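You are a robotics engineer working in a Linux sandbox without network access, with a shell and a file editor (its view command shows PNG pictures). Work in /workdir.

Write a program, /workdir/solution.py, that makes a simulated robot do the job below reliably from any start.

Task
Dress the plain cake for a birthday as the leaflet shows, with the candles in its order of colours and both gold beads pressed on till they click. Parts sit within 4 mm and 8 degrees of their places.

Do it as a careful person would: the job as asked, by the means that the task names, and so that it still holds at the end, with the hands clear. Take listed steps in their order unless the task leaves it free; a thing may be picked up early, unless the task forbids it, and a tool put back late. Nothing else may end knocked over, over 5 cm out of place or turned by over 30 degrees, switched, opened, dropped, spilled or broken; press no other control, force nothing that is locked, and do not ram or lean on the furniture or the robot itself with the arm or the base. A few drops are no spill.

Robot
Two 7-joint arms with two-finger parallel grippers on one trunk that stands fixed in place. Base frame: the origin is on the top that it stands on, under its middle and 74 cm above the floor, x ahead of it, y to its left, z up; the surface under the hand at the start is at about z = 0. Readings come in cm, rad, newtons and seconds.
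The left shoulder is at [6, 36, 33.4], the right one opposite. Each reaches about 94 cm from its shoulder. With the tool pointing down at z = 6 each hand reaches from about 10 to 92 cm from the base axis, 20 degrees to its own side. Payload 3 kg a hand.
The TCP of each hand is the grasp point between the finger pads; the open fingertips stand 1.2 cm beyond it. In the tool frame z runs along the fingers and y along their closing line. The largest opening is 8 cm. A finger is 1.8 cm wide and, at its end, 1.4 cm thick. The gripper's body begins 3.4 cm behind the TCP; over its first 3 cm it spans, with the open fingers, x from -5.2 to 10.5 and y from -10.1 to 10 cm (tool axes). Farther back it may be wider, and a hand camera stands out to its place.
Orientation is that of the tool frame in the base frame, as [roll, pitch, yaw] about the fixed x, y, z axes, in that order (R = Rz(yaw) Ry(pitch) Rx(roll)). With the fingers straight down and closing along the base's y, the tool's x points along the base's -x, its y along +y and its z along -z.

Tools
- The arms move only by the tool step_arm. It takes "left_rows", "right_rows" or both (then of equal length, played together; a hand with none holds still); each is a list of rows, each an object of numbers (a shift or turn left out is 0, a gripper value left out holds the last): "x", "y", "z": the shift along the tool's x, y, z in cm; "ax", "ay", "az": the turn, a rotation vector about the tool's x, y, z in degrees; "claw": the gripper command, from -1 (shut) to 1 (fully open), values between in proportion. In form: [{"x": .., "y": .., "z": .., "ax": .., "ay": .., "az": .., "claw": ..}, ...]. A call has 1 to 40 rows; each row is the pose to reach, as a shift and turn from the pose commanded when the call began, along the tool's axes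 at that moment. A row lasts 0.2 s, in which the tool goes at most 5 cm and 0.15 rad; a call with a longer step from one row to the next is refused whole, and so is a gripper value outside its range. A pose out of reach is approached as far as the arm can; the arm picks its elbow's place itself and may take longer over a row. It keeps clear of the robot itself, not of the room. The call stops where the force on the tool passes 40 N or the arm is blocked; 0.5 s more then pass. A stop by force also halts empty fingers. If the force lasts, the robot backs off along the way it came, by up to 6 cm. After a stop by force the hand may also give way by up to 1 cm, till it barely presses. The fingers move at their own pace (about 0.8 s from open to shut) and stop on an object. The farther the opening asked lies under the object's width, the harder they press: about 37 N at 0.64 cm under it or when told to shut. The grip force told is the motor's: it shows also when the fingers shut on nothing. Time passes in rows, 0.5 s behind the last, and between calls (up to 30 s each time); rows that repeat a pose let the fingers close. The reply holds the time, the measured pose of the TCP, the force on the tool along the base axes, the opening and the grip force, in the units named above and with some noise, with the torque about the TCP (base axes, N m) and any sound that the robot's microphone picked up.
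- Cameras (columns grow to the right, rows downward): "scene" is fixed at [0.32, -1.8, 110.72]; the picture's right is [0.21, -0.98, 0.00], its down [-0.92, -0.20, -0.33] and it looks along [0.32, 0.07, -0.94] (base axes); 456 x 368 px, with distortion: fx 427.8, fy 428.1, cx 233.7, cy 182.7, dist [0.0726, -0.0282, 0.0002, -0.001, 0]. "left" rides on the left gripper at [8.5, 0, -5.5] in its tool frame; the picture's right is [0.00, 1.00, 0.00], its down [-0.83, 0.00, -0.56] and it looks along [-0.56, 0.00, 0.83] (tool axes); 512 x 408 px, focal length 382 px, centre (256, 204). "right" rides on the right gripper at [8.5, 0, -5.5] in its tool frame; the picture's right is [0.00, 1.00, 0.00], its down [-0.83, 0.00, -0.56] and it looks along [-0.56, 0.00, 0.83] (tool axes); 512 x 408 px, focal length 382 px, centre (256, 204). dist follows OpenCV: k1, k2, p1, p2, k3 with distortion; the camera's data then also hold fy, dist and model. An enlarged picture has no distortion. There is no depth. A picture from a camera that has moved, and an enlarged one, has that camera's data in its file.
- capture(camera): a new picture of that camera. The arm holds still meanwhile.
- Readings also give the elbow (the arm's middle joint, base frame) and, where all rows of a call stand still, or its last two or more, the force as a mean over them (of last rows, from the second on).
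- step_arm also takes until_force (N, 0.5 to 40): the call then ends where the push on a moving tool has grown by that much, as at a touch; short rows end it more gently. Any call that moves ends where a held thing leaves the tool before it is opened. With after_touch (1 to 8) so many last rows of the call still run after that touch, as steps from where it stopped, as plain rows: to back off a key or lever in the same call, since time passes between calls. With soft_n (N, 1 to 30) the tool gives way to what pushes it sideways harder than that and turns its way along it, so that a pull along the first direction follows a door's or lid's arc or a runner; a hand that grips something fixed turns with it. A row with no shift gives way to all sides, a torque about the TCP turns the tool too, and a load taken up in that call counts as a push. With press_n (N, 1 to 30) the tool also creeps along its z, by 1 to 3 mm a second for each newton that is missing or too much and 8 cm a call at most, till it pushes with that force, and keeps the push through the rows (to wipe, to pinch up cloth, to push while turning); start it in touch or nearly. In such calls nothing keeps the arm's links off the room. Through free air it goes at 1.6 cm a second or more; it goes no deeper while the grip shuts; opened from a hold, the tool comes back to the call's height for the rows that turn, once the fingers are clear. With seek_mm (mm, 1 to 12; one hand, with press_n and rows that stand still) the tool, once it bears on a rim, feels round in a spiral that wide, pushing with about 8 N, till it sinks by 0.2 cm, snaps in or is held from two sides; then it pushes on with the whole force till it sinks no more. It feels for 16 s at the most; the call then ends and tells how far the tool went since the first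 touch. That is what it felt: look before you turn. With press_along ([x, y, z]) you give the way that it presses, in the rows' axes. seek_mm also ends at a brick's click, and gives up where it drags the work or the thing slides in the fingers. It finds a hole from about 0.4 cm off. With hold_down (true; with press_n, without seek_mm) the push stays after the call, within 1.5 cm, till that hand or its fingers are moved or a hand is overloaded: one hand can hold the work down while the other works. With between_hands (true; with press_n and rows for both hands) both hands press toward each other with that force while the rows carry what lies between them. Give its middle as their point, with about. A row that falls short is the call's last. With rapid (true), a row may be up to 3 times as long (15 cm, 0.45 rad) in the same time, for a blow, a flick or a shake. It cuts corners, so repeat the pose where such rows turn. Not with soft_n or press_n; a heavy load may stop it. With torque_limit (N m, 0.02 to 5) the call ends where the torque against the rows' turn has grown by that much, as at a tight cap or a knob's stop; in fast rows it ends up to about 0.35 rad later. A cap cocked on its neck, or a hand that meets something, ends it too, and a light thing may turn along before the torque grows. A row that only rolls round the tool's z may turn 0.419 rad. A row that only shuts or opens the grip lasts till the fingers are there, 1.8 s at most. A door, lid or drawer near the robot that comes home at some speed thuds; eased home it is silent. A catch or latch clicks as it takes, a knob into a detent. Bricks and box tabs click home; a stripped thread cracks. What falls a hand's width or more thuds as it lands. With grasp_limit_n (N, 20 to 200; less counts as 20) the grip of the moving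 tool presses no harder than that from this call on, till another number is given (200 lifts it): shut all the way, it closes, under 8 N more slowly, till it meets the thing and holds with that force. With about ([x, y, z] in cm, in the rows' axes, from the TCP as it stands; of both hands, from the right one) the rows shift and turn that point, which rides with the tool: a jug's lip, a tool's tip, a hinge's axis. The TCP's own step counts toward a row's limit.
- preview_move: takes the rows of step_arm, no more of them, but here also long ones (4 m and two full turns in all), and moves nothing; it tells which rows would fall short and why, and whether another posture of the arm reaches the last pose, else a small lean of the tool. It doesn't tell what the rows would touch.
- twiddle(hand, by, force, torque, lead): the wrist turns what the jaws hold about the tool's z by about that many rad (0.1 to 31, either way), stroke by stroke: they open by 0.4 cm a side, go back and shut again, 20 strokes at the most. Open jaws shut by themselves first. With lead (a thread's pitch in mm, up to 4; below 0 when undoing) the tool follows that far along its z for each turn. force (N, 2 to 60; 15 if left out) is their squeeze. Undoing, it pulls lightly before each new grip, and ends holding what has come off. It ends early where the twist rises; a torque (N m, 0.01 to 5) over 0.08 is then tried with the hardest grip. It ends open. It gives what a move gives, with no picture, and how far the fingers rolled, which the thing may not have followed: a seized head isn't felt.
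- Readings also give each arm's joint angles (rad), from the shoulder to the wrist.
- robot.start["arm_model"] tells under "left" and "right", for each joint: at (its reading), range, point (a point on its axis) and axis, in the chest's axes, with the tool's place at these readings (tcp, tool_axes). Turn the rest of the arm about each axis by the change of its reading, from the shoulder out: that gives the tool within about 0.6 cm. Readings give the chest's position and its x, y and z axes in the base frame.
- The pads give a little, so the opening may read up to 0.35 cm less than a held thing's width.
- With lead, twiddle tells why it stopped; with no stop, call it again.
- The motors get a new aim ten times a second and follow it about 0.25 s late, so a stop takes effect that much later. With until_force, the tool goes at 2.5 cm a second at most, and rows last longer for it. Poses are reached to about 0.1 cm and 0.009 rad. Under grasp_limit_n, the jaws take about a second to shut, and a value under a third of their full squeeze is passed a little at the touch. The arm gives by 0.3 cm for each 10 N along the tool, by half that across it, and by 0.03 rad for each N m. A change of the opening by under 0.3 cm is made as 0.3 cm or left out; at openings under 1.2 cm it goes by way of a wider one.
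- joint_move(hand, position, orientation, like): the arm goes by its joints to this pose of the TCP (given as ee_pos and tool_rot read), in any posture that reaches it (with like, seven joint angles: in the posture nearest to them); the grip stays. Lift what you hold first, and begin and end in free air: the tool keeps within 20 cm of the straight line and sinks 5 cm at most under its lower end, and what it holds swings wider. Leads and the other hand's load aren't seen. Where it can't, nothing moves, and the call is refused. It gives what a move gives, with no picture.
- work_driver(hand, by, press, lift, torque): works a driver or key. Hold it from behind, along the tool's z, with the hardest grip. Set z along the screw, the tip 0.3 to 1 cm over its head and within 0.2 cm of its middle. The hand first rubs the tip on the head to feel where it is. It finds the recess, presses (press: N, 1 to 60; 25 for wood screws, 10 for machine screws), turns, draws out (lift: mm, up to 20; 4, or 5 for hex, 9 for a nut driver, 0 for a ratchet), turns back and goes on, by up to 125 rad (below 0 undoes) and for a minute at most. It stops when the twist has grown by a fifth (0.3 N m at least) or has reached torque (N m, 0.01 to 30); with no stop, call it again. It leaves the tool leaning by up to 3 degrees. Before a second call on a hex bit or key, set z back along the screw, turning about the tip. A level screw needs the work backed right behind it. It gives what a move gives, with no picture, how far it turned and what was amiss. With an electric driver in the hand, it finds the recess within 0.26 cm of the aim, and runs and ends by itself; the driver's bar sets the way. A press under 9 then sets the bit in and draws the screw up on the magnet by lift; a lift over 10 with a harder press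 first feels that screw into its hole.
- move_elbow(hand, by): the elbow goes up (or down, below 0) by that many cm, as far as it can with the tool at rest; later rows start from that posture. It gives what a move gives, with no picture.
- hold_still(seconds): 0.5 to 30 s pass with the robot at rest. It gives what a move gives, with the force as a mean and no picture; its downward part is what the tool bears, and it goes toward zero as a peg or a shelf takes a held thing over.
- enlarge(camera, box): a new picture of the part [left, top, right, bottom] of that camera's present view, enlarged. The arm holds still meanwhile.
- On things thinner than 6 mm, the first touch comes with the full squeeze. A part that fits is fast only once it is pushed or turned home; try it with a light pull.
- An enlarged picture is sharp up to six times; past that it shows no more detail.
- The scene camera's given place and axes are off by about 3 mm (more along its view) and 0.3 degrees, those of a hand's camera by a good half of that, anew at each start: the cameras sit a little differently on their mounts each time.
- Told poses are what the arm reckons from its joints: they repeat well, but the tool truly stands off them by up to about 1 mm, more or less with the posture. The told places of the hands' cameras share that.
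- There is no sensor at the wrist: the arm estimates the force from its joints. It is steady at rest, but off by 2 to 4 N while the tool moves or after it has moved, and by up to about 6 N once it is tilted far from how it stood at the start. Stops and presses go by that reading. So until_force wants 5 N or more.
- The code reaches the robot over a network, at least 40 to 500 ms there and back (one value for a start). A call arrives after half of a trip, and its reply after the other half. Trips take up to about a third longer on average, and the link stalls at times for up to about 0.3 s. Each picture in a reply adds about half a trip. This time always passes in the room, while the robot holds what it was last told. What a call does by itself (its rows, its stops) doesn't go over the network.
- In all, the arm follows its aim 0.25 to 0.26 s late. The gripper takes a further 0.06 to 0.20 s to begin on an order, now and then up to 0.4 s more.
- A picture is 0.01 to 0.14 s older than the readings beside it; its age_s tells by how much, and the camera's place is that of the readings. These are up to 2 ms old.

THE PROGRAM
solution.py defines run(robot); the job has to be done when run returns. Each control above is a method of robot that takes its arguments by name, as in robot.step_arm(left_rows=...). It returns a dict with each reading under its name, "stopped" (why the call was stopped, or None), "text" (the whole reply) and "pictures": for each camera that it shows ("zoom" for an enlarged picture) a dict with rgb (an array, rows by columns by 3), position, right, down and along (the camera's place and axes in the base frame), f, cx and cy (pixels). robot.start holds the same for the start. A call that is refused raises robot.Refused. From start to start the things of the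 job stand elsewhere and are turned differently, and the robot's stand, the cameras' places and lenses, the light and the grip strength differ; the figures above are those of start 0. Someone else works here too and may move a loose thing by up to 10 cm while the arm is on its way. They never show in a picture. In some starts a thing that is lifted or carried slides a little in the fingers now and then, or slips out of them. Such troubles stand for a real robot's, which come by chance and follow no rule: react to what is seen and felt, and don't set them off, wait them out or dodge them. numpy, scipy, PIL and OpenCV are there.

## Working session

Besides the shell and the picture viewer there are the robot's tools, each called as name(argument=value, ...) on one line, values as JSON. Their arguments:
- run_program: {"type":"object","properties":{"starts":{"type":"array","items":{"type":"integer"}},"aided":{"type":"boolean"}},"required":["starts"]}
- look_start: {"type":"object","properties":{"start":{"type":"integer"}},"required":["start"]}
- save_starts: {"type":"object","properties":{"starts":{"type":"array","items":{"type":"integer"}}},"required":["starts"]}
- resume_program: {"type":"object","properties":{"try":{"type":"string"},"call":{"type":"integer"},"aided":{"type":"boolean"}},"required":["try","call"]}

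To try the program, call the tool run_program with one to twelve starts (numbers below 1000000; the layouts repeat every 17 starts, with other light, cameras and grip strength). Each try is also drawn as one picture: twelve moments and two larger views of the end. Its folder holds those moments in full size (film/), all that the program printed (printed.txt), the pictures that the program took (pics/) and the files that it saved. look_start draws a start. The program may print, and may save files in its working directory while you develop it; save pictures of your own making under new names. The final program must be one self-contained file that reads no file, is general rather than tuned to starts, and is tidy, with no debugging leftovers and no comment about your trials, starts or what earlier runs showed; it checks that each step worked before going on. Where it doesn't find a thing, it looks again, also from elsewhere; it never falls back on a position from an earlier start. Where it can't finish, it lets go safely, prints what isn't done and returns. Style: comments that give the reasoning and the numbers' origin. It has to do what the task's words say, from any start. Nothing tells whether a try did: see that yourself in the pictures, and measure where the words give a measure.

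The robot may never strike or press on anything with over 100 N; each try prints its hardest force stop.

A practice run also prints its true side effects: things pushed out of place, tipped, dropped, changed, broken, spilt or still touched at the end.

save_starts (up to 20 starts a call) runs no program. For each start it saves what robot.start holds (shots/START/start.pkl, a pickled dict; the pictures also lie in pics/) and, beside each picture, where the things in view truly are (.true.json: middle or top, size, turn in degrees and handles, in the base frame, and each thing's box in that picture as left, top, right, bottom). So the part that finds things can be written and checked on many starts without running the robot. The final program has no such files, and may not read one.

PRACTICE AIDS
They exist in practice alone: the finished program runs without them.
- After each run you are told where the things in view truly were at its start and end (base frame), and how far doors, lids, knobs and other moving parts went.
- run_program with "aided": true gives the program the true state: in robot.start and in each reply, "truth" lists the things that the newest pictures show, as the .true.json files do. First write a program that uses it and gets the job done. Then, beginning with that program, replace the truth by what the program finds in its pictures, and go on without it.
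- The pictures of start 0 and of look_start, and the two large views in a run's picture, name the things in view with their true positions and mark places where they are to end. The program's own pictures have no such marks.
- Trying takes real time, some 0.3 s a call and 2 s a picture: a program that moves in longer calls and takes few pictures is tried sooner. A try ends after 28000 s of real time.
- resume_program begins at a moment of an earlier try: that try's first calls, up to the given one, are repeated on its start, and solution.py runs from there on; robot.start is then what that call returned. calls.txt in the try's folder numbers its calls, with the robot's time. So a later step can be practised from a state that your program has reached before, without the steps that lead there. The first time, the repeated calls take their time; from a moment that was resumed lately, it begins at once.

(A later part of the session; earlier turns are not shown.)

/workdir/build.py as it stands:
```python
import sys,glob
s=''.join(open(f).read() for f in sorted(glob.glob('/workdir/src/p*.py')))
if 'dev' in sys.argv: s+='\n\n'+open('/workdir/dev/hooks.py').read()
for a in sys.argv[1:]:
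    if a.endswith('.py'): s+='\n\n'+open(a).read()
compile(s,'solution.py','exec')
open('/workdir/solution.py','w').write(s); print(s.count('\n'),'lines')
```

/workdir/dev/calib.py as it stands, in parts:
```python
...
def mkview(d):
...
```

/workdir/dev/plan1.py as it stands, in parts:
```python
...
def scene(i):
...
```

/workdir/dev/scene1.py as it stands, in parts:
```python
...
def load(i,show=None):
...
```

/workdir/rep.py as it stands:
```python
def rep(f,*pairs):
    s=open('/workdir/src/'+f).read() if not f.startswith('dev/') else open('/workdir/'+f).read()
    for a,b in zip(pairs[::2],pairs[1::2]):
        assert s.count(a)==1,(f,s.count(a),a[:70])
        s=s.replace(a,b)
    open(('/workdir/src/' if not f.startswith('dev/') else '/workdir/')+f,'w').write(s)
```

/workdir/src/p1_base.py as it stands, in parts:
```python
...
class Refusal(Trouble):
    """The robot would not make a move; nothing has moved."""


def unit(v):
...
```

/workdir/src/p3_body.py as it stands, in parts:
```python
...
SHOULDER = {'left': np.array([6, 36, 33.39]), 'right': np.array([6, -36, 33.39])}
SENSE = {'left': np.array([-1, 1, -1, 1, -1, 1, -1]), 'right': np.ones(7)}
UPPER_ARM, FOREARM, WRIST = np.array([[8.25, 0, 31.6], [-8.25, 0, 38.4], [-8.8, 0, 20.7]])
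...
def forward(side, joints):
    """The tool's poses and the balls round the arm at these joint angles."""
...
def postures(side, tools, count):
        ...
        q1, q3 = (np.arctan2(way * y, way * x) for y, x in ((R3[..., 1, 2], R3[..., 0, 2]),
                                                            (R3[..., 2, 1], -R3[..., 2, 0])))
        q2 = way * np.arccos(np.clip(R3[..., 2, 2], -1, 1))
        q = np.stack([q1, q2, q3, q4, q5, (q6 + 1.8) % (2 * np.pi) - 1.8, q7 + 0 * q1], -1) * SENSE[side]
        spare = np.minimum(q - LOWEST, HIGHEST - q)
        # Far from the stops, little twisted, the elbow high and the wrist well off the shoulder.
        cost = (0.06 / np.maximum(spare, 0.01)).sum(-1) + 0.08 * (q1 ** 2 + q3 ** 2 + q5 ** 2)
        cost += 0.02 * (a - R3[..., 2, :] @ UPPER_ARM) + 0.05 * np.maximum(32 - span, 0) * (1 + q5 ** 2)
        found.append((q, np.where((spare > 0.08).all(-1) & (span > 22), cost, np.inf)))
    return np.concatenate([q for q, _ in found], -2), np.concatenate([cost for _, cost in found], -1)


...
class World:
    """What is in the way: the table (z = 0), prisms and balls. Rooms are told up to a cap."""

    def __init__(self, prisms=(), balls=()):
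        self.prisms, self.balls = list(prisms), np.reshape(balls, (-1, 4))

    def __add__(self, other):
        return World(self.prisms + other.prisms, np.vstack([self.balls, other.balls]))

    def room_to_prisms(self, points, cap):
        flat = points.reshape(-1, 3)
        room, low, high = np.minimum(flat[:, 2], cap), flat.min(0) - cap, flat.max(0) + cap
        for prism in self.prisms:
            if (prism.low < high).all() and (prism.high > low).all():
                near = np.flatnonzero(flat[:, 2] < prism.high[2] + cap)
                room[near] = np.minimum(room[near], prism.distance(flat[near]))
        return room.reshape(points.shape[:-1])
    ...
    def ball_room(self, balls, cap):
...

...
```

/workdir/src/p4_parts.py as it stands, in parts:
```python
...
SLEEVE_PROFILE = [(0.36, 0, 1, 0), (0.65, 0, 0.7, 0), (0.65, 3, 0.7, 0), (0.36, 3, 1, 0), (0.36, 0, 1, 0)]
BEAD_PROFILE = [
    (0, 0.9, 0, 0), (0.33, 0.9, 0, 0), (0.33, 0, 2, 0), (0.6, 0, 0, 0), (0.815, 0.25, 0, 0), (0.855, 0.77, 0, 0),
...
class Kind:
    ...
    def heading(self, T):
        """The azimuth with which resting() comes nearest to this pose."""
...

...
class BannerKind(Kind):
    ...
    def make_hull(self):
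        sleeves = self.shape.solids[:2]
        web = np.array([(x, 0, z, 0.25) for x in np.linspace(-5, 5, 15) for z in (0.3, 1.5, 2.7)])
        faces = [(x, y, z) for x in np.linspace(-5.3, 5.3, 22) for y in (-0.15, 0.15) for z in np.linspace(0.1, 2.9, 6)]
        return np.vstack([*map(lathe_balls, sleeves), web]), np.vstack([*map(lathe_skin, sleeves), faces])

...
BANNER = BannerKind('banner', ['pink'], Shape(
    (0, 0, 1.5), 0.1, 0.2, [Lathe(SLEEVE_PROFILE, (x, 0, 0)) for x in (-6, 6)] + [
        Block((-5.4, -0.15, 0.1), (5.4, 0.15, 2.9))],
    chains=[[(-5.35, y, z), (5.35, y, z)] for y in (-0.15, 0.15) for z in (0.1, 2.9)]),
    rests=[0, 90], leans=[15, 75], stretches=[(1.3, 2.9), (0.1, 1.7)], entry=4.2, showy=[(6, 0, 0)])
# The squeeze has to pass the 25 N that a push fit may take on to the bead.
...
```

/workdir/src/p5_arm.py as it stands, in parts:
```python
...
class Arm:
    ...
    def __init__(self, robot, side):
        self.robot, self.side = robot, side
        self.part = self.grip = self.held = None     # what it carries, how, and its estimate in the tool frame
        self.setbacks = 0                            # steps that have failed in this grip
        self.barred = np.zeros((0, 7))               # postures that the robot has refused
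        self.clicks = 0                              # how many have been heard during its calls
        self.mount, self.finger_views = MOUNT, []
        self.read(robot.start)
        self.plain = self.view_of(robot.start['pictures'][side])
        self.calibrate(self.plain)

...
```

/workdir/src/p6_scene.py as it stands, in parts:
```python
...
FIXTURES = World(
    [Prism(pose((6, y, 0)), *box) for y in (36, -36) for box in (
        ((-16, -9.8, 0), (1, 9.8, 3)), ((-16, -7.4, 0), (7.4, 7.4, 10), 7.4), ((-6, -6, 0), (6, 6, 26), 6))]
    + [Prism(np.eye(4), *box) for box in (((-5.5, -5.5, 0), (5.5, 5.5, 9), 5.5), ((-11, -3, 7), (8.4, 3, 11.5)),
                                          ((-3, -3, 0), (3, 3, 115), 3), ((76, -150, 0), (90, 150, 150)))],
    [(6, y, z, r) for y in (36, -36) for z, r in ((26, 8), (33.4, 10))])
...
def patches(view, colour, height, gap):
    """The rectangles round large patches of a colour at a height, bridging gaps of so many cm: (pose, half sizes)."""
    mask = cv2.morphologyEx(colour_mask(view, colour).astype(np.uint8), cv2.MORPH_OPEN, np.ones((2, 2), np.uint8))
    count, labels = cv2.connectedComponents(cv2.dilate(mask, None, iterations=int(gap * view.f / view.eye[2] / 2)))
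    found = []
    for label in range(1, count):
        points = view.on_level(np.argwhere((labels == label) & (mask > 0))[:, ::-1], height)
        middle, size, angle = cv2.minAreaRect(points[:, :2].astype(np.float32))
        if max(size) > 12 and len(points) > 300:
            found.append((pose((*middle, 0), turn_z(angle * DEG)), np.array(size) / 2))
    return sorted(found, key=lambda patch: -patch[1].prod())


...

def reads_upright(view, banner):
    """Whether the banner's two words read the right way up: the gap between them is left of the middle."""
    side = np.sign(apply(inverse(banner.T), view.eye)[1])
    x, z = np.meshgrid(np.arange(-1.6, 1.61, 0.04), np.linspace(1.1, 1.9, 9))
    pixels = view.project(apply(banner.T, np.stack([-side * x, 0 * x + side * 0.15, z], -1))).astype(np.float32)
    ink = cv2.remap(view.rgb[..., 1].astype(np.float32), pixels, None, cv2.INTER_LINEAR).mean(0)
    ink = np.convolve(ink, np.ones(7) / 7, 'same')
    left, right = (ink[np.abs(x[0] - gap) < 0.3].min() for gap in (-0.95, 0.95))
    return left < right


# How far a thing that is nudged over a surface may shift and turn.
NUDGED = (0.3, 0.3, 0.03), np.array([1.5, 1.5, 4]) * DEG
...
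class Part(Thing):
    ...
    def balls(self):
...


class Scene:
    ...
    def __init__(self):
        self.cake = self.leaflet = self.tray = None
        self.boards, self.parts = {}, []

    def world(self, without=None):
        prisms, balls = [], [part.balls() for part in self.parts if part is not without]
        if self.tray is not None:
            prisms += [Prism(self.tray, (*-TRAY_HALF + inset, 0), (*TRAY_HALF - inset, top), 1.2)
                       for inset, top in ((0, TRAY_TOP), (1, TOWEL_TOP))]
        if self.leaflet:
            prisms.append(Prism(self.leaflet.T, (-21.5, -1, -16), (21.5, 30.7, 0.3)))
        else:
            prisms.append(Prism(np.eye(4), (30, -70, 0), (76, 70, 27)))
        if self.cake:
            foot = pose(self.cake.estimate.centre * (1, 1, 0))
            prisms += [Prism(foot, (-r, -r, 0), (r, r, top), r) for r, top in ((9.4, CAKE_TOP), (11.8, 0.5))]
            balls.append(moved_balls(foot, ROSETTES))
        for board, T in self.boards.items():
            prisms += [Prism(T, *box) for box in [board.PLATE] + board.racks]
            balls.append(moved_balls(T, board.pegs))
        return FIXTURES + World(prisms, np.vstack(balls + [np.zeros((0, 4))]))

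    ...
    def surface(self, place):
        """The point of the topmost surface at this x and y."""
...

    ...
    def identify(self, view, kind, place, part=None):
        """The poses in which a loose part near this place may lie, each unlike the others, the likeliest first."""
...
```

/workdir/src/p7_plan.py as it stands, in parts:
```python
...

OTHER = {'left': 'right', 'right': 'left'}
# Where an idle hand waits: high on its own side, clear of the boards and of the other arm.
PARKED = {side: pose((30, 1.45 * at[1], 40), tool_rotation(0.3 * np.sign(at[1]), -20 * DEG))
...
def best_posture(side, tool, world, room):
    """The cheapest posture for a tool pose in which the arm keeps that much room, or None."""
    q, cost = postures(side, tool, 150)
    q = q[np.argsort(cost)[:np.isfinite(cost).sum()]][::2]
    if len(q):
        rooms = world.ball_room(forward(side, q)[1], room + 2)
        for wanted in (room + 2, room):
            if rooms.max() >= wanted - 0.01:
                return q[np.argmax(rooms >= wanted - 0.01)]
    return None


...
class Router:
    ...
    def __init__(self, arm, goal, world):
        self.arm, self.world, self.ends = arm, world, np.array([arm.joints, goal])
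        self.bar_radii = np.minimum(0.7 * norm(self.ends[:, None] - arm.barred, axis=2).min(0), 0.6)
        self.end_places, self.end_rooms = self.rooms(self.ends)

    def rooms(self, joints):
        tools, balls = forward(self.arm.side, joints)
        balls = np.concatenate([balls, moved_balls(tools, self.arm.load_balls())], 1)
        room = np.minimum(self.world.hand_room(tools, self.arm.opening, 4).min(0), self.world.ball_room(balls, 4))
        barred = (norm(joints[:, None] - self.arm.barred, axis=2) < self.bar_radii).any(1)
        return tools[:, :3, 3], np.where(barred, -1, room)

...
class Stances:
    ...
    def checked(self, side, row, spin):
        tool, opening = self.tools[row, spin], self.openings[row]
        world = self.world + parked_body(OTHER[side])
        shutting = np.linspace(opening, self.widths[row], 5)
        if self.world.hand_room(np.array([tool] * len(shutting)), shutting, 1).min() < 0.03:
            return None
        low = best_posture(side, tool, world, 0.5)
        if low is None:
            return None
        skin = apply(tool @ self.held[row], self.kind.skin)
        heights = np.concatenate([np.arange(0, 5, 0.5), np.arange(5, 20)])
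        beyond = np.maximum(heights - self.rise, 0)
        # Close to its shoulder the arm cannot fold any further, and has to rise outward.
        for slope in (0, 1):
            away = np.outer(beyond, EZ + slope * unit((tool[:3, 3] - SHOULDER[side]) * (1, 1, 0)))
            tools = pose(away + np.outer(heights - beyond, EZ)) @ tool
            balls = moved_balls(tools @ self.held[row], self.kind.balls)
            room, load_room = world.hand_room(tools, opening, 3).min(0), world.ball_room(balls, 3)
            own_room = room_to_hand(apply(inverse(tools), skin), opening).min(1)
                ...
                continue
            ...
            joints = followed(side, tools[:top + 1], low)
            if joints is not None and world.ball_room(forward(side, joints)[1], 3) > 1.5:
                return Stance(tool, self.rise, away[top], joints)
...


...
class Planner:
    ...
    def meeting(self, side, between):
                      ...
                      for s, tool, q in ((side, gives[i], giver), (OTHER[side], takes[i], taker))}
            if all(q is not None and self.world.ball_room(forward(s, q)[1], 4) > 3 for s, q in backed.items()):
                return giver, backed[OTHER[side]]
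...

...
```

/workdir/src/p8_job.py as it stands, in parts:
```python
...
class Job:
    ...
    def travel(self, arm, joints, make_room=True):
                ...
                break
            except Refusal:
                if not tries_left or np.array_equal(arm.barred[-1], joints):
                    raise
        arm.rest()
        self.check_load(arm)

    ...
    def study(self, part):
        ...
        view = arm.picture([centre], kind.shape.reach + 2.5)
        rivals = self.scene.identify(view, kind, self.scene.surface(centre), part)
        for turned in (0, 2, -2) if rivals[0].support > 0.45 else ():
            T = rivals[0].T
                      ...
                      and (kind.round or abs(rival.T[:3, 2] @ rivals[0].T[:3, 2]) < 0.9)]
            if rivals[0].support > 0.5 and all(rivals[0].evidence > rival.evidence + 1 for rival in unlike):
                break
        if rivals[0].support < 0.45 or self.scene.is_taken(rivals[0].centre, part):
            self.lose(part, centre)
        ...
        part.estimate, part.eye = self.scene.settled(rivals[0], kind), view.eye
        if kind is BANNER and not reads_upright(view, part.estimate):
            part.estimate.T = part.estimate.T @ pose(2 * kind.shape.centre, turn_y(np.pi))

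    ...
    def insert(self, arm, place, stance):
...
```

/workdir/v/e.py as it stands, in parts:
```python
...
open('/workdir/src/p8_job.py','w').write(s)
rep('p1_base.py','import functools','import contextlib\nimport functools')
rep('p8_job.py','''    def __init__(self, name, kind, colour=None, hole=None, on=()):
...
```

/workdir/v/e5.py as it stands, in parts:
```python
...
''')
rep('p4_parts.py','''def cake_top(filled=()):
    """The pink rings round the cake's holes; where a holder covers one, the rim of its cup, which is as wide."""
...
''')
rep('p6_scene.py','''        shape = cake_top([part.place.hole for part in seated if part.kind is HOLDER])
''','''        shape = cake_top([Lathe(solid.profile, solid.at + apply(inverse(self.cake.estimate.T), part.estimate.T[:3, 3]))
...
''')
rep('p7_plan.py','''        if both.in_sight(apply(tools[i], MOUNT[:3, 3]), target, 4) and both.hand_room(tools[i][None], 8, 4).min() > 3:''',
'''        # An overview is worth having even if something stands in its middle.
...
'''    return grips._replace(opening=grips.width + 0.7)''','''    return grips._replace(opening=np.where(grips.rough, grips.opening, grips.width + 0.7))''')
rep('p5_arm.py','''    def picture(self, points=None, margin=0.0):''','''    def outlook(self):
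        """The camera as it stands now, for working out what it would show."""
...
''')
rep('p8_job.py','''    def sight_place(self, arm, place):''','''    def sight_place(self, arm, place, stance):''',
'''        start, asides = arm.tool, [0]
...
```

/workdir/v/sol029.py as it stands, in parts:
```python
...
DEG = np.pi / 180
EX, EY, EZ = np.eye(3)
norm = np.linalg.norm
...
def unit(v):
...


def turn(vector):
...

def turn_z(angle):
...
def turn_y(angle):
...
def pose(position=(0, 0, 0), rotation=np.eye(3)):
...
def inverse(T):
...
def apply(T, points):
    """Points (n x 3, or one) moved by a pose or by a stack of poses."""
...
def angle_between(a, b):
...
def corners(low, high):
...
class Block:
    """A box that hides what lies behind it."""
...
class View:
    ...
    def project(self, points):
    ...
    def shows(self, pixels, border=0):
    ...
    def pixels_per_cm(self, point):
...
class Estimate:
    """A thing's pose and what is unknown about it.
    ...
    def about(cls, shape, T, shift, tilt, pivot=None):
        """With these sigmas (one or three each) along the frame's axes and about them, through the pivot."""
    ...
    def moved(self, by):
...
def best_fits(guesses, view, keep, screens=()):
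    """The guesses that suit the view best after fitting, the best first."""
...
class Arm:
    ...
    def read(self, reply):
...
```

View /workdir/v/p.png

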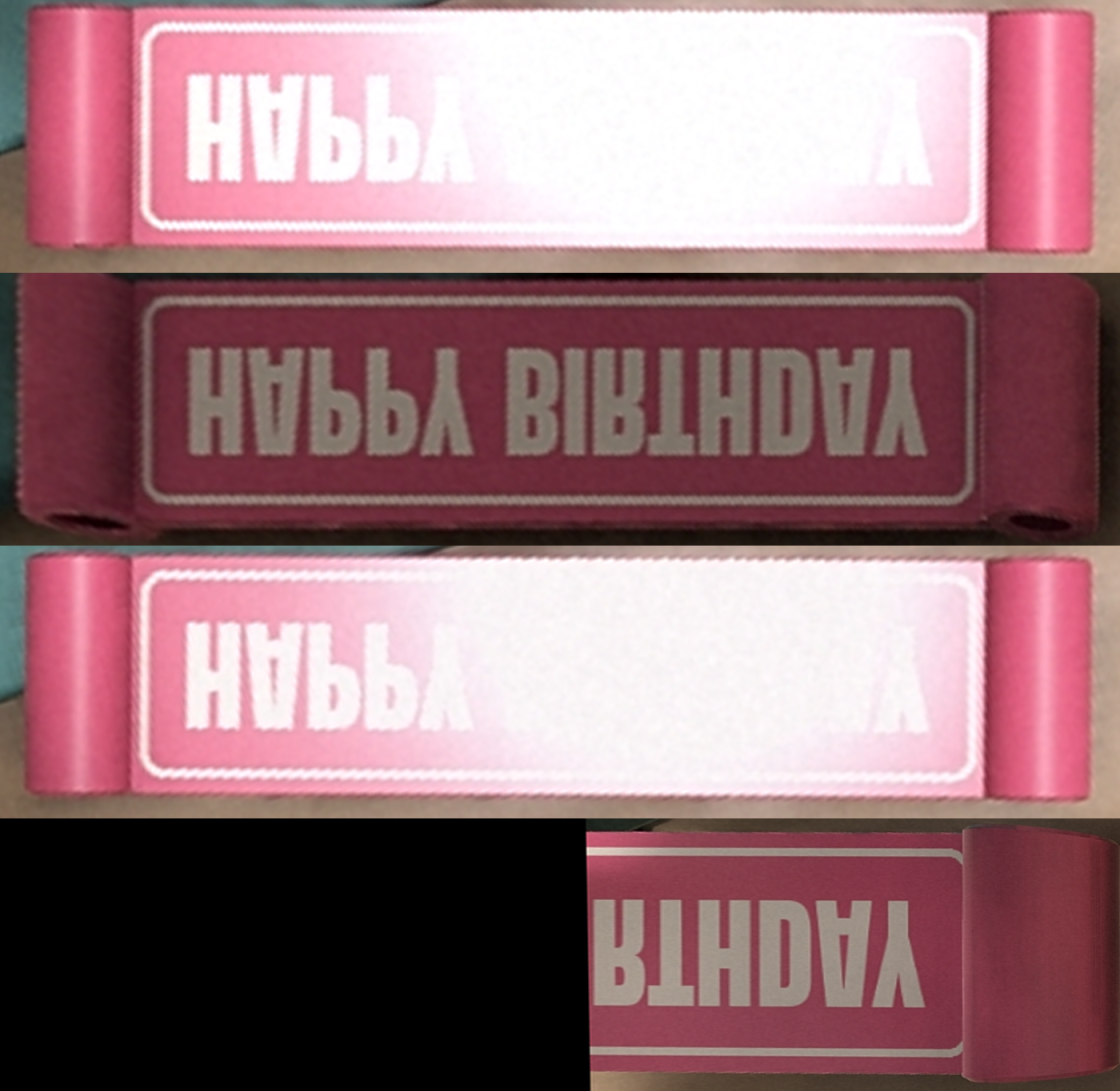

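```bash
cd /workdir && cat > v/e1.py <<'E'
import sys; sys.path.insert(0,'/workdir')
from rep import rep
rep('p4_parts.py','''        Block((-5.4, -0.15, 0.1), (5.4, 0.15, 2.9))],
    chains=[[(-5.35, y, z), (5.35, y, z)] for y in (-0.15, 0.15) for z in (0.1, 2.9)]),''',
'''        Block((-5.4, -0.15, 0), (5.4, 0.15, 3))], chains=BANNER_LINES),''',
'''BEAD_PROFILE = [''','''# On both faces of the banner's web: its two long edges, and both edges of the printed frame but for the corners.
BANNER_LINES = [line for y in (-0.15, 0.15) for side in (-1, 1) for line in (
    *([(-x, y, 1.5 + side * z), (x, y, 1.5 + side * z)] for x, z in ((5.35, 1.5), (4.9, 1.295), (4.9, 1.195))),
    *([(side * x, y, 0.5), (side * x, y, 2.5)] for x in (5.22, 5.12)))]
BEAD_PROFILE = [''',
"for z in np.linspace(0.1, 2.9, 6)]","for z in np.linspace(0, 3, 6)]",
"stretches=[(1.3, 2.9), (0.1, 1.7)]","stretches=[(1.3, 2.9), (0.1, 1.7)]")
E
python3 v/e1.py; cat > v/t5.py <<'E'
import sys; sys.path.insert(0,'/workdir/dev')
from calib import *
rows=[]
def inkof(view,T):
    side = np.sign(apply(inverse(T), view.eye)[1])
    x, z = np.meshgrid(np.arange(-4.8, 4.81, 0.1), np.linspace(0.9, 2.1, 13))
    out=0
    for dx in (-.033,0,.033):
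        px=view.project(apply(T,np.stack([-side*(x+dx),0*x+side*.15,z],-1))).astype(np.float32)
        out=out+cv2.remap(view.rgb[...,1].astype(np.float32),px,None,cv2.INTER_LINEAR).mean(0)/3
    return out,view.shows(px).all()
prof=[]
for f in sorted(glob.glob('/workdir/data/V02[89]*.pkl')):
    for d in pickle.load(open(f,'rb')):
        for t in d['truth']:
            if t['name']!='birthday banner' or d['held']: continue
            c=np.array(t['centre'])
            if c[2]>10 or norm(c-d['camera'][:3,3])>45: continue
            v=mkview(d)
            if not v.shows(v.project(c),-300): continue
            gs=[Estimate.about(BANNER.shape,pose(c+np.random.normal(0,.1,3),turn_z(t['yaw']*DEG)@turn_y(s*DEG)@turn(EX*t['tilt']*DEG))@pose((0,0,-1.5)),0.25,np.array([3,3,2])*DEG) for s in ((4,-4) if t['tilt'] else (0,))]
            e=best_fits(gs,v,2)[0]
            if e.exposed<5: continue
            print(f[-14:-4],d['call'],'px/cm %.0f s%.2f'%(v.pixels_per_cm(c),e.support),(e.centre-c).round(2),'t%.0f'%(angle_between(e.T[:3,2],EZ)/DEG),'yaw %.1f'%((BANNER.heading(e.T)/DEG-t['yaw']+90)%180-90))
            ink,ok=inkof(v,e.T)
            if ok and e.support>.55: prof.append((f[-14:-4],d['call'],t['tilt'],ink))
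pickle.dump(prof,open('/workdir/data/ink.pkl','wb'))
for p in prof:
    i=p[3]; print(p[:3],''.join(str(int(x)) for x in np.clip((i-i.min())/(np.ptp(i))*9.99,0,9)),int(i.min()),int(i.max()))
E
python3 v/t5.py
```

```text
028_start0 23 px/cm 23 s0.66 [ 0.13 -0.27 -0.05] t5 yaw 1.4
028_start0 101 px/cm 20 s0.81 [-0.02 -0.06 -0.03] t1 yaw -0.1
028_start0 103 px/cm 17 s0.81 [ 0.09 -0.03  0.07] t1 yaw -0.1
028_start0 126 px/cm 22 s0.94 [ 0.01 -0.08 -0.06] t1 yaw -0.2
028_start0 132 px/cm 25 s0.67 [-0.   -0.07  0.  ] t1 yaw -0.5
028_start0 139 px/cm 27 s0.80 [ 0.05 -0.05  0.04] t1 yaw -0.2
028_start0 141 px/cm 33 s0.80 [0.02 0.03 0.25] t3 yaw -0.3
029_start0 23 px/cm 23 s0.53 [-0.25  0.13  0.13] t7 yaw -0.8
029_start0 103 px/cm 20 s0.81 [-0.02 -0.07 -0.05] t1 yaw -0.1
029_start0 105 px/cm 17 s0.83 [-0.12 -0.07 -0.1 ] t1 yaw -0.1
029_start0 129 px/cm 22 s0.94 [ 0.02 -0.05 -0.02] t1 yaw -0.2
029_start0 135 px/cm 24 s0.66 [-0.01 -0.12 -0.06] t0 yaw -0.4
029_start0 142 px/cm 27 s0.78 [ 0.08 -0.06  0.42] t1 yaw -0.2
029_start0 144 px/cm 33 s0.86 [ 0.   -0.06  0.36] t1 yaw -0.1
29_start12 32 px/cm 21 s0.95 [-0.05  0.1   0.01] t5 yaw 0.0
29_start12 72 px/cm 28 s0.92 [-0.02  0.03  0.04] t2 yaw 0.1
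29_start12 74 px/cm 21 s0.54 [ 0.02 -0.01  0.02] t1 yaw 0.1
29_start12 98 px/cm 25 s0.56 [ 0.06 -0.1   0.05] t1 yaw 0.2
29_start12 100 px/cm 18 s0.51 [-0.04  0.03  0.06] t1 yaw -0.1
29_start12 124 px/cm 22 s0.91 [-0.13 -0.04  0.06] t0 yaw -0.1
29_start12 127 px/cm 25 s0.59 [-0.06  0.04 -0.1 ] t2 yaw 0.0
29_start12 130 px/cm 28 s0.78 [-0.05  0.22  0.15] t2 yaw 0.1
29_start12 132 px/cm 35 s0.79 [-0.02  0.06  0.08] t1 yaw 0.1
029_start7 76 px/cm 27 s0.68 [-0.01  0.02 -0.01] t90 yaw 0.2
029_start7 78 px/cm 23 s0.50 [-0.03  0.08  0.04] t89 yaw -0.1
029_start7 102 px/cm 24 s0.93 [-0.03 -0.    0.07] t92 yaw 0.1
029_start7 126 px/cm 22 s0.59 [-0.03 -0.03  0.13] t90 yaw 0.2
029_start7 129 px/cm 24 s0.66 [-0.05  0.   -0.  ] t90 yaw -0.1
029_start7 133 px/cm 41 s0.86 [ 0.02 -0.    0.  ] t91 yaw 0.2
029_start7 135 px/cm 68 s0.68 [ 0.    0.02 -0.04] t90 yaw 0.2
029_start7 141 px/cm 22 s0.58 [-0.01  0.   -0.06] t90 yaw 0.2
029_start7 144 px/cm 24 s0.77 [ 0.04  0.02 -0.01] t90 yaw 0.2
029_start7 148 px/cm 51 s0.89 [ 0.02 -0.   -0.07] t90 yaw 0.3
029_start7 150 px/cm 45 s0.90 [-0.01 -0.   -0.04] t91 yaw 0.3
029_start7 159 px/cm 22 s0.57 [-0.08  0.07 -0.05] t90 yaw -0.0
029_start7 162 px/cm 25 s0.75 [-0.06  0.1   0.01] t90 yaw 0.1
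029_start7 166 px/cm 52 s0.95 [-0.05  0.01  0.03] t90 yaw -0.0
029_start7 168 px/cm 50 s0.89 [-0.05 -0.   -0.06] t88 yaw -0.0
029_start7 174 px/cm 22 s0.63 [-0.03  0.05 -0.03] t90 yaw 0.1
029_start7 177 px/cm 24 s0.59 [ 0.08 -0.09 -0.12] t90 yaw -0.1
029_start7 184 px/cm 50 s0.93 [ 0.   -0.01 -0.03] t90 yaw -0.1
029_start7 186 px/cm 47 s0.92 [-0.   -0.04 -0.01] t90 yaw -0.1
('028_start0', 101, 0) 0012333334456677789998889999988888998766678999999999999999988899888999999999999988999988776654310 82 161
('028_start0', 103, 0) 1123344445566677788999999999998899998877788999999999999999999999989999999999999999999987766543210 70 150
('028_start0', 126, 0) 0233343466644555443365643366744557555676677776746799854586555567875566555676666666866677754566542 115 137
('028_start0', 132, 0) 3389859973897798379956656996665358885322227986885588378758842487324873676167637742674674126663100 25 98
('028_start0', 139, 0) 0001223345566667777766666665555444444333344555555555666655544444445555555556667766787776678996320 62 105
('028_start0', 141, 0) 0000000000000000000011111111111122222222222222222223333333333333333333333344444455566677788899999 31 120
('029_start0', 103, 0) 0012333344556777889999999999988889998776778999999999999999998999888999999999999989999987776654310 77 150
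('029_start0', 105, 0) 1223334445566777888999999999988889988777789999999999999999999999889999999999999999999887766543210 75 161
('029_start0', 129, 0) 4311454441154444322145025264236547714646443535941796696474460365533431266165223444447103201212201 57 69
('029_start0', 135, 0) 3499759964897897389956646995665358885322227986884598388758842588425873687267747742674575125563100 27 104
('029_start0', 142, 0) 0012234556778899999999999888888877777666555556677777777777777777776677777777888887889998778999754 48 97
('29_start12', 98, 0) 2223896589438757841785354278645523577632222588689759957996997359963599579837875775367567513666310 22 76
('29_start12', 124, 0) 0011222333223443444444565555655557655766757787666766677768887888888877789889988888998877878888865 82 122
('29_start12', 127, 0) 3389859974897798479856646885565347774222226765664576367546631466214552454145435522443452024442000 22 100
('29_start12', 130, 0) 0011222222223333333333333333333332222222222222223333444556677888999999999999998887766554443332211 42 141
('29_start12', 132, 0) 0011233333223332222222222222233333444555555566666777777888889999999998887776666555444433333334444 18 70
('029_start7', 126, 90) 7789999999999999999999999999999999999999999999999999999999999999988888997677799748978973898499700 138 254
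('029_start7', 129, 90) 0003778414885883289569816982896128961289579828954896897000015888314555993355599438968952996499400 41 121
('029_start7', 133, 90) 0002434102442441144234403431443014430144234403431442444000012556313554886456589837987985799689943 51 238
('029_start7', 141, 90) 7789999999999999999999999999999999999999999999999999999999999999988888998677799848987983699489810 134 245
('029_start7', 144, 90) 0001333201332331134234413431443125642266557736754786787222235888535666996566699748978974898699732 35 212
('029_start7', 159, 90) 3457999879999999999999999999999999999999999999999999999999999999999999999999899969988984899489810 165 254
('029_start7', 162, 90) 0001333201332342134234413441454125652267567737864786787222235888535666996566699649978974998699732 43 244
('029_start7', 174, 90) 0013555435776886799899989999999999999999999999999999999999999999989999998898899879988986899699844 61 236
('029_start7', 177, 90) 0002588732797798369959973996599426994269969964994698699500002698732565799346569934996895299749950 95 221
```

```bash
cd /workdir && cat > v/e1.py <<'E'
import sys,re; sys.path.insert(0,'/workdir')
from rep import rep
s=open('/workdir/src/p6_scene.py').read()
old=s[s.index('def reads_upright'):s.index('# How far a thing that is nudged')]
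rep('p6_scene.py',old,'''def uprightness(view, banner):
    """How much better the banner's words match their pattern the right way up than upside down, from -1 to 1."""
    def strokes(ink):
        return unit(ink - cv2.blur(ink[None], (9, 1))[0])

    side = np.sign(apply(inverse(banner.T), view.eye)[1])
    x, z = np.meshgrid(np.linspace(-4.8, 4.8, len(BANNER_INK)), np.linspace(0.9, 2.1, 13))
    seen = []
    for shift in np.linspace(-0.2, 0.2, 9):
        points = apply(banner.T, np.stack([shift - side * x, 0 * x + side * 0.15, z], -1))
        green = cv2.remap(view.rgb[..., 1].astype(float), view.project(points).astype(np.float32), None, cv2.INTER_LINEAR)
        seen.append(strokes(green.mean(0)))
    return (seen @ strokes(BANNER_INK)).max() - (seen @ strokes(BANNER_INK[::-1])).max()


''')
rep('p4_parts.py','BEAD_PROFILE = [','''# How much of the height of "HAPPY BIRTHDAY" is white, in tenths, at each millimetre from left to right.
BANNER_INK = np.array(list(
    '0599479925986994399656439975652378962000059968964994699699624996249956993799599638977972378852000'), float)
BEAD_PROFILE = [''')
rep('p8_job.py','''            if rivals[0].support > 0.5 and all(rivals[0].evidence > rival.evidence + 1 for rival in unlike):
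                break
''','''            # Glare may wash out the banner's words, which alone tell its top from its foot.
            reading = uprightness(view, rivals[0]) if kind is BANNER else 1
            if (rivals[0].support > 0.5 and abs(reading) > 0.2
                    and all(rivals[0].evidence > rival.evidence + 1 for rival in unlike)):
                break
''','''        if kind is BANNER and not reads_upright(view, part.estimate):
''','''        if reading < 0:
''')
E
python3 v/e1.py; sed -i 's/^            ink,ok=inkof(v,e.T)/            print("     upright %.2f"%uprightness(v,e),t["tilt"]); continue/' v/t5.py; python3 v/t5.py | paste - - | awk '{print $1,$2,$4,$5,$(NF-1),$NF}' | tr '\n' ';'; python3 - <<'E'
import pickle,glob,json
for f in sorted(glob.glob('/workdir/shots/1[01]*/pics/000_scene.true.json'))[:17]:
    t=json.load(open(f)); t=t if isinstance(t,list) else t.get('things',t)
    print([x.get('tilt') for x in t if x['name']=='birthday banner'],end='')
E
```

```text
028_start0 23 23 s0.67 0.10 0;028_start0 101 20 s0.81 0.27 0;028_start0 103 17 s0.81 0.19 0;028_start0 126 22 s0.87 -0.06 0;028_start0 132 25 s0.67 0.47 0;028_start0 139 27 s0.80 0.20 0;028_start0 141 33 s0.80 -0.22 0;029_start0 23 23 s0.66 0.08 0;029_start0 103 20 s0.81 0.25 0;029_start0 105 17 s0.83 0.18 0;029_start0 129 22 s0.94 -0.06 0;029_start0 135 24 s0.59 0.46 0;029_start0 142 27 s0.79 0.24 0;029_start0 144 33 s0.85 -0.18 0;29_start12 32 21 s0.96 0.02 0;29_start12 72 28 s0.92 0.00 0;29_start12 74 21 s0.55 0.15 0;29_start12 98 25 s0.56 0.47 0;29_start12 100 18 s0.50 0.45 0;29_start12 124 22 s0.91 0.03 0;29_start12 127 25 s0.67 0.48 0;29_start12 130 28 s0.78 0.07 0;29_start12 132 35 s0.80 0.09 0;029_start7 76 27 s0.60 -0.27 90;029_start7 78 23 s0.50 -0.40 90;029_start7 102 24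 s0.92 -0.03 90;029_start7 126 22 s0.59 -0.34 90;029_start7 129 24 s0.66 -0.42 90;029_start7 133 41 s0.86 -0.53 90;029_start7 135 68 s0.69 -0.20 90;029_start7 141 22 s0.58 -0.36 90;029_start7 144 24 s0.77 -0.48 90;029_start7 148 51 s0.89 -0.40 90;029_start7 150 45 s0.91 -0.41 90;029_start7 159 22 s0.52 -0.33 90;029_start7 162 25 s0.75 -0.47 90;029_start7 166 52 s0.95 -0.28 90;029_start7 168 50 s0.90 -0.42 90;029_start7 174 22 s0.63 -0.39 90;029_start7 177 24 s0.59 -0.53 90;029_start7 184 50 s0.93 -0.40 90;029_start7 186 47 s0.92 -0.33 90;[0][0][0][0][0][0][0][0][0][0][90][0][0][0][0][0][0]
```

```bash
cd /workdir && cat > v/e1.py <<'E'
import sys,re; sys.path.insert(0,'/workdir')
from rep import rep
rep('p8_job.py','abs(reading) > 0.2\n','abs(reading) > 0.28\n','''        if reading < 0:
''','''        # One that stands is seldom upside down, so that takes a clear reading.
        if reading < -0.25 * abs(part.estimate.T[2, 2]):
''','''        rivals = self.scene.identify(view, kind, self.scene.surface(centre), part)
''','''        rivals, reading = self.scene.identify(view, kind, self.scene.surface(centre), part), 1
''','''            except Refusal:
                if not tries_left or np.array_equal(arm.barred[-1], joints):
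                    raise
''','''            except Refusal as refusal:
                self.scene.barred.append((arm.side, refusal.joints))
                if not tries_left or np.array_equal(refusal.joints, joints):
                    raise
''')
rep('p1_base.py','''    """The robot would not make a move; nothing has moved."""
''','''    """The robot would not make a move; nothing has moved."""
    joints = None       # the posture that it was to go to
''')
rep('p5_arm.py','''        self.barred = np.zeros((0, 7))               # postures that the robot has refused
''','','''        except Refusal:
            if np.abs(joints - self.joints).max() < 0.4:
                self.barred = np.vstack([self.barred, joints])
                raise
''','''        except Refusal as refusal:
            if np.abs(joints - self.joints).max() < 0.4:
                refusal.joints = joints
                raise
''')
rep('p3_body.py','''    """What is in the way: the table (z = 0), prisms and balls. Rooms are told up to a cap."""

    def __init__(self, prisms=(), balls=()):
        self.prisms, self.balls = list(prisms), np.reshape(balls, (-1, 4))

    def __add__(self, other):
        return World(self.prisms + other.prisms, np.vstack([self.balls, other.balls]))
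''','''    """What is in the way: the table (z = 0), prisms, balls, and the (side, posture) pairs that the robot has refused.

    Rooms are told up to a cap.
    """

    def __init__(self, prisms=(), balls=(), barred=()):
        self.prisms, self.balls, self.barred = list(prisms), np.reshape(balls, (-1, 4)), list(barred)

    def __add__(self, other):
        return World(self.prisms + other.prisms, np.vstack([self.balls, other.balls]), self.barred + other.barred)

    def off_barred(self, side, joints):
        """How far (rad) postures are from each barred one of that arm."""
        return norm(joints[..., None, :] - np.reshape([q for s, q in self.barred if s == side], (-1, 7)), axis=-1)

    def allows(self, side, joints):
        return (self.off_barred(side, joints) > 0.5).all(-1)
''','''    found = []
    for q5 in''','''    # The robot often refuses to bring a wrist or a hand within some 25 cm of the other shoulder.
    near = (to_wrist + SHOULDER[side], tools[..., None, :3, 3] - 7 * tools[..., None, :3, 2])
    crossing = sum(0.2 * np.maximum(28 - norm(point - SHOULDER[OTHER[side]], axis=-1), 0) for point in near)
    found = []
    for q5 in''','''        found.append((q, np.where((spare > 0.08).all(-1) & (span > 22), cost, np.inf)))''',
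'''        found.append((q, np.where((spare > 0.08).all(-1) & (span > 22), cost + crossing, np.inf)))''',
'''SENSE = {''','''OTHER = {'left': 'right', 'right': 'left'}
SENSE = {''')
rep('p6_scene.py','self.boards, self.parts = {}, []','self.boards, self.parts, self.barred = {}, [], []',
'return FIXTURES + World(prisms, np.vstack(balls + [np.zeros((0, 4))]))','return FIXTURES + World(prisms, np.vstack(balls + [np.zeros((0, 4))]), self.barred)')
rep('p7_plan.py',"OTHER = {'left': 'right', 'right': 'left'}\n",'',
'''    q = q[np.argsort(cost)[:np.isfinite(cost).sum()]][::2]
''','''    q = q[np.argsort(cost)[:np.isfinite(cost).sum()]][::2]
    q = q[world.allows(side, q)]
''','''np.minimum(0.7 * norm(self.ends[:, None] - arm.barred, axis=2).min(0), 0.6)''','''np.minimum(0.7 * world.off_barred(arm.side, self.ends).min(0), 0.6)''',
'''(norm(joints[:, None] - self.arm.barred, axis=2) < self.bar_radii).any(1)''','''(self.world.off_barred(self.arm.side, joints) < self.bar_radii).any(1)''',
'''            if joints is not None and world.ball_room(forward(side, joints)[1], 3) > 1.5:''',
'''            if joints is not None and world.allows(side, joints) and world.ball_room(forward(side, joints)[1], 3) > 1.5:''',
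'''            if all(q is not None and self.world.ball_room(forward(s, q)[1], 4) > 3 for s, q in backed.items()):''',
'''            if all(q is not None and self.world.allows(s, q) and self.world.ball_room(forward(s, q)[1], 4) > 3
                   for s, q in backed.items()):''')
E
python3 v/e1.py; grep -n "barred" src/*.py | wc -l; for s in 0 12; do echo == $s; grep -e TROUBLE -e lay_down -e "picking -> None" -e STOPPED -e "follow.*False" -e "see_load -> False" -e "push_home" -e press_bead runs/029_start$s/log.txt | cut -c1-130 | sed 's/  */ /g'; done
```

```text
13
== 0
 95 127 19 push_home -> (np.True_, array([-0. , 0.04, 0.04]), array([-0.2, 0.1, 2.8]))
 122 167 22 push_home -> (np.True_, array([0.02, 0.01, 0.11]), array([0.6, 0. , 2.6]))
 169 241 26 push_home -> (np.True_, array([-0.05, 0.02, 0.29]), array([ 0.7, -0.6, 5.2]))
 221 309 28 press_bead -> (True, np.float64(0.01732221575156956))
 244 345 32 lay_down right [ 37. -45. 1.8] p0 y-30
 268 390 34 lay_down right [ 19.7 -18.4 1.7] p16 y150
 304 450 36 TROUBLE in insert the left arm refused: it found no way there; nothing moved
 328 476 37 press_bead -> (True, np.float64(-0.019483413699830976))
 386 576 40 push_home -> (np.True_, array([-0.03, -0.03, 0.03]), array([-2.4, 0.1, 0.1]))
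 416 620 42 push_home -> (np.True_, array([0.03, 0.03, 0.13]), array([ 0.3, -0.4, -0.8]))
 426 633 43 picking -> None
 426 633 43 TROUBLE in pick there is no way to take the holder
 451 673 45 push_home -> (np.True_, array([-0.01, 0.02, 0.08]), array([ 0.7, -1.6, -1.4]))
 461 686 46 picking -> None
 472 705 46 lay_down left [ 20.1 -19. 1.7] p43 y-18
 531 812 50 push_home -> (np.True_, array([0.04, 0.03, 0.06]), array([0.3, 0.7, 2.3]))
 586 912 53 push_home -> (np.True_, array([-0.08, 0.01, 0.12]), array([0.6, 2.4, 2.6]))
 611 951 54 push_home -> (np.True_, array([-0.04, -0.01, 0.1 ]), array([ 0.7, -2.3, -1.5]))
 637 988 56 push_home -> (np.True_, array([-0.01, 0.03, 0.04]), array([-1.6, -0.7, 2.5]))
 665 1028 58 push_home -> (np.True_, array([0.02, 0.04, 0.04]), array([-0.7, -2. , 0.4]))
 692 1069 59 push_home -> (np.True_, array([0.04, 0.08, 0.17]), array([-1.6, -0.5, 3.4]))
 717 1109 61 push_home -> (np.True_, array([0.04, 0.03, 0.07]), array([-0.2, -1.3, 0.6]))
 726 1124 62 follow holder False d [0. 0. 0.] [39.91 5.89 7.24] t0 s0.00 e0.0 err [ 0.01 -0.01 -0.06] t0
== 12
 90 111 16 push_home -> (np.True_, array([-0.06, -0.01, 0.06]), array([-1.8, -0.6, 0.5]))
 117 148 19 push_home -> (np.True_, array([-0.01, -0.02, 0.07]), array([-3.7, -1.9, -0.7]))
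 154 207 23 push_home -> (np.True_, array([-0.01, 0.01, 0.34]), array([-1.8, -1.1, 3.4]))
 205 270 25 press_bead -> (True, np.float64(-0.005259717891092919))
 257 333 27 press_bead -> (True, np.float64(-0.16592076634747954))
 269 353 28 picking -> None
 269 353 28 TROUBLE in pick there is no way to take the holder
 290 382 31 TROUBLE in pick the right arm refused: it found no way there; nothing moved
 300 400 32 picking -> None
 315 426 33 lay_down right [ 18.7 -18.1 1.6] p4 y34
 376 528 38 push_home -> (np.True_, array([0.01, 0.04, 0.05]), array([-1.6, 1.2, 1.8]))
 389 547 39 picking -> None
 389 547 39 TROUBLE in pick there is no way to take the holder
 421 598 41 push_home -> (np.True_, array([-0.02, 0.02, 0.06]), array([-1.7, -0.9, 0.5]))
 460 657 43 push_home -> (np.True_, array([-0. , -0.03, 0.12]), array([-4.4, 0.4, 1. ]))
 496 716 46 push_home -> (np.True_, array([-0.03, 0.01, 0.09]), array([-1.7, 0.3, 2. ]))
 508 734 47 picking -> None
 523 761 48 lay_down right [ 18.8 -18.8 2.2] p3 y-114
 593 880 52 push_home -> (np.True_, array([-0.03, -0.09, 0.11]), array([ 0.1, -0.1, 0.5]))
 620 919 54 push_home -> (np.True_, array([0.02, 0.05, 0.06]), array([1. , 2.3, 0.9]))
 649 963 55 push_home -> (np.True_, array([-0.02, -0.02, 0.09]), array([0.2, 1.6, 1.1]))
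 675 1002 57 push_home -> (np.True_, array([ 0.03, -0.02, 0.07]), array([-0.4, 0.7, -0.5]))
 703 1046 59 push_home -> (np.True_, array([ 0.04, -0.01, 0.09]), array([1.7, 3.4, 0.4]))
 733 1093 61 push_home -> (np.True_, array([ 0.02, -0. , 0.1 ]), array([0.9, 2.8, 0.8]))
 743 1109 62 follow holder False d [0. 0. 0.] [31.29 -4.08 7.26] t0 s0.00 e0.0 err [-0.01 0.02 -0.04] t0
 743 1109 62 follow holder False d [0. 0. 0.] [34.64 -6.15 7.25] t0 s0.00 e0.0 err [ 0.04 0.05 -0.05] t0
 747 1119 63 follow holder False d [0. 0. 0.] [31.29 -4.08 7.26] t0 s0.00 e0.0 err [-0.01 0.02 -0.04] t0
 747 1119 63 follow holder False d [0. 0. 0.] [34.64 -6.15 7.25] t0 s0.00 e0.0 err [ 0.04 0.05 -0.05] t0
```

```bash
cd /workdir && python3 dev/replay.py 029_start12 2>&1 | tail -3; tail -3 v/replay.txt | cut -c1-200; python3 build.py dev
```

```text
diverged at 223: step_arm for enlarge
 217   286   25   picking -> right [ 27.6 -37.4   2.4] p30 y-2 held [-0.98  0.    1.45] a30 rise [0.  0.  3.5]
 221   295   25   follow bead True d [ 0.2  -0.04  0.03] [ 27.93 -37.41   1.57] t3 s0.57 e1.0 err [-0.07 -0.01 -0.13] t0
 224   297   25 END
2414 lines
```

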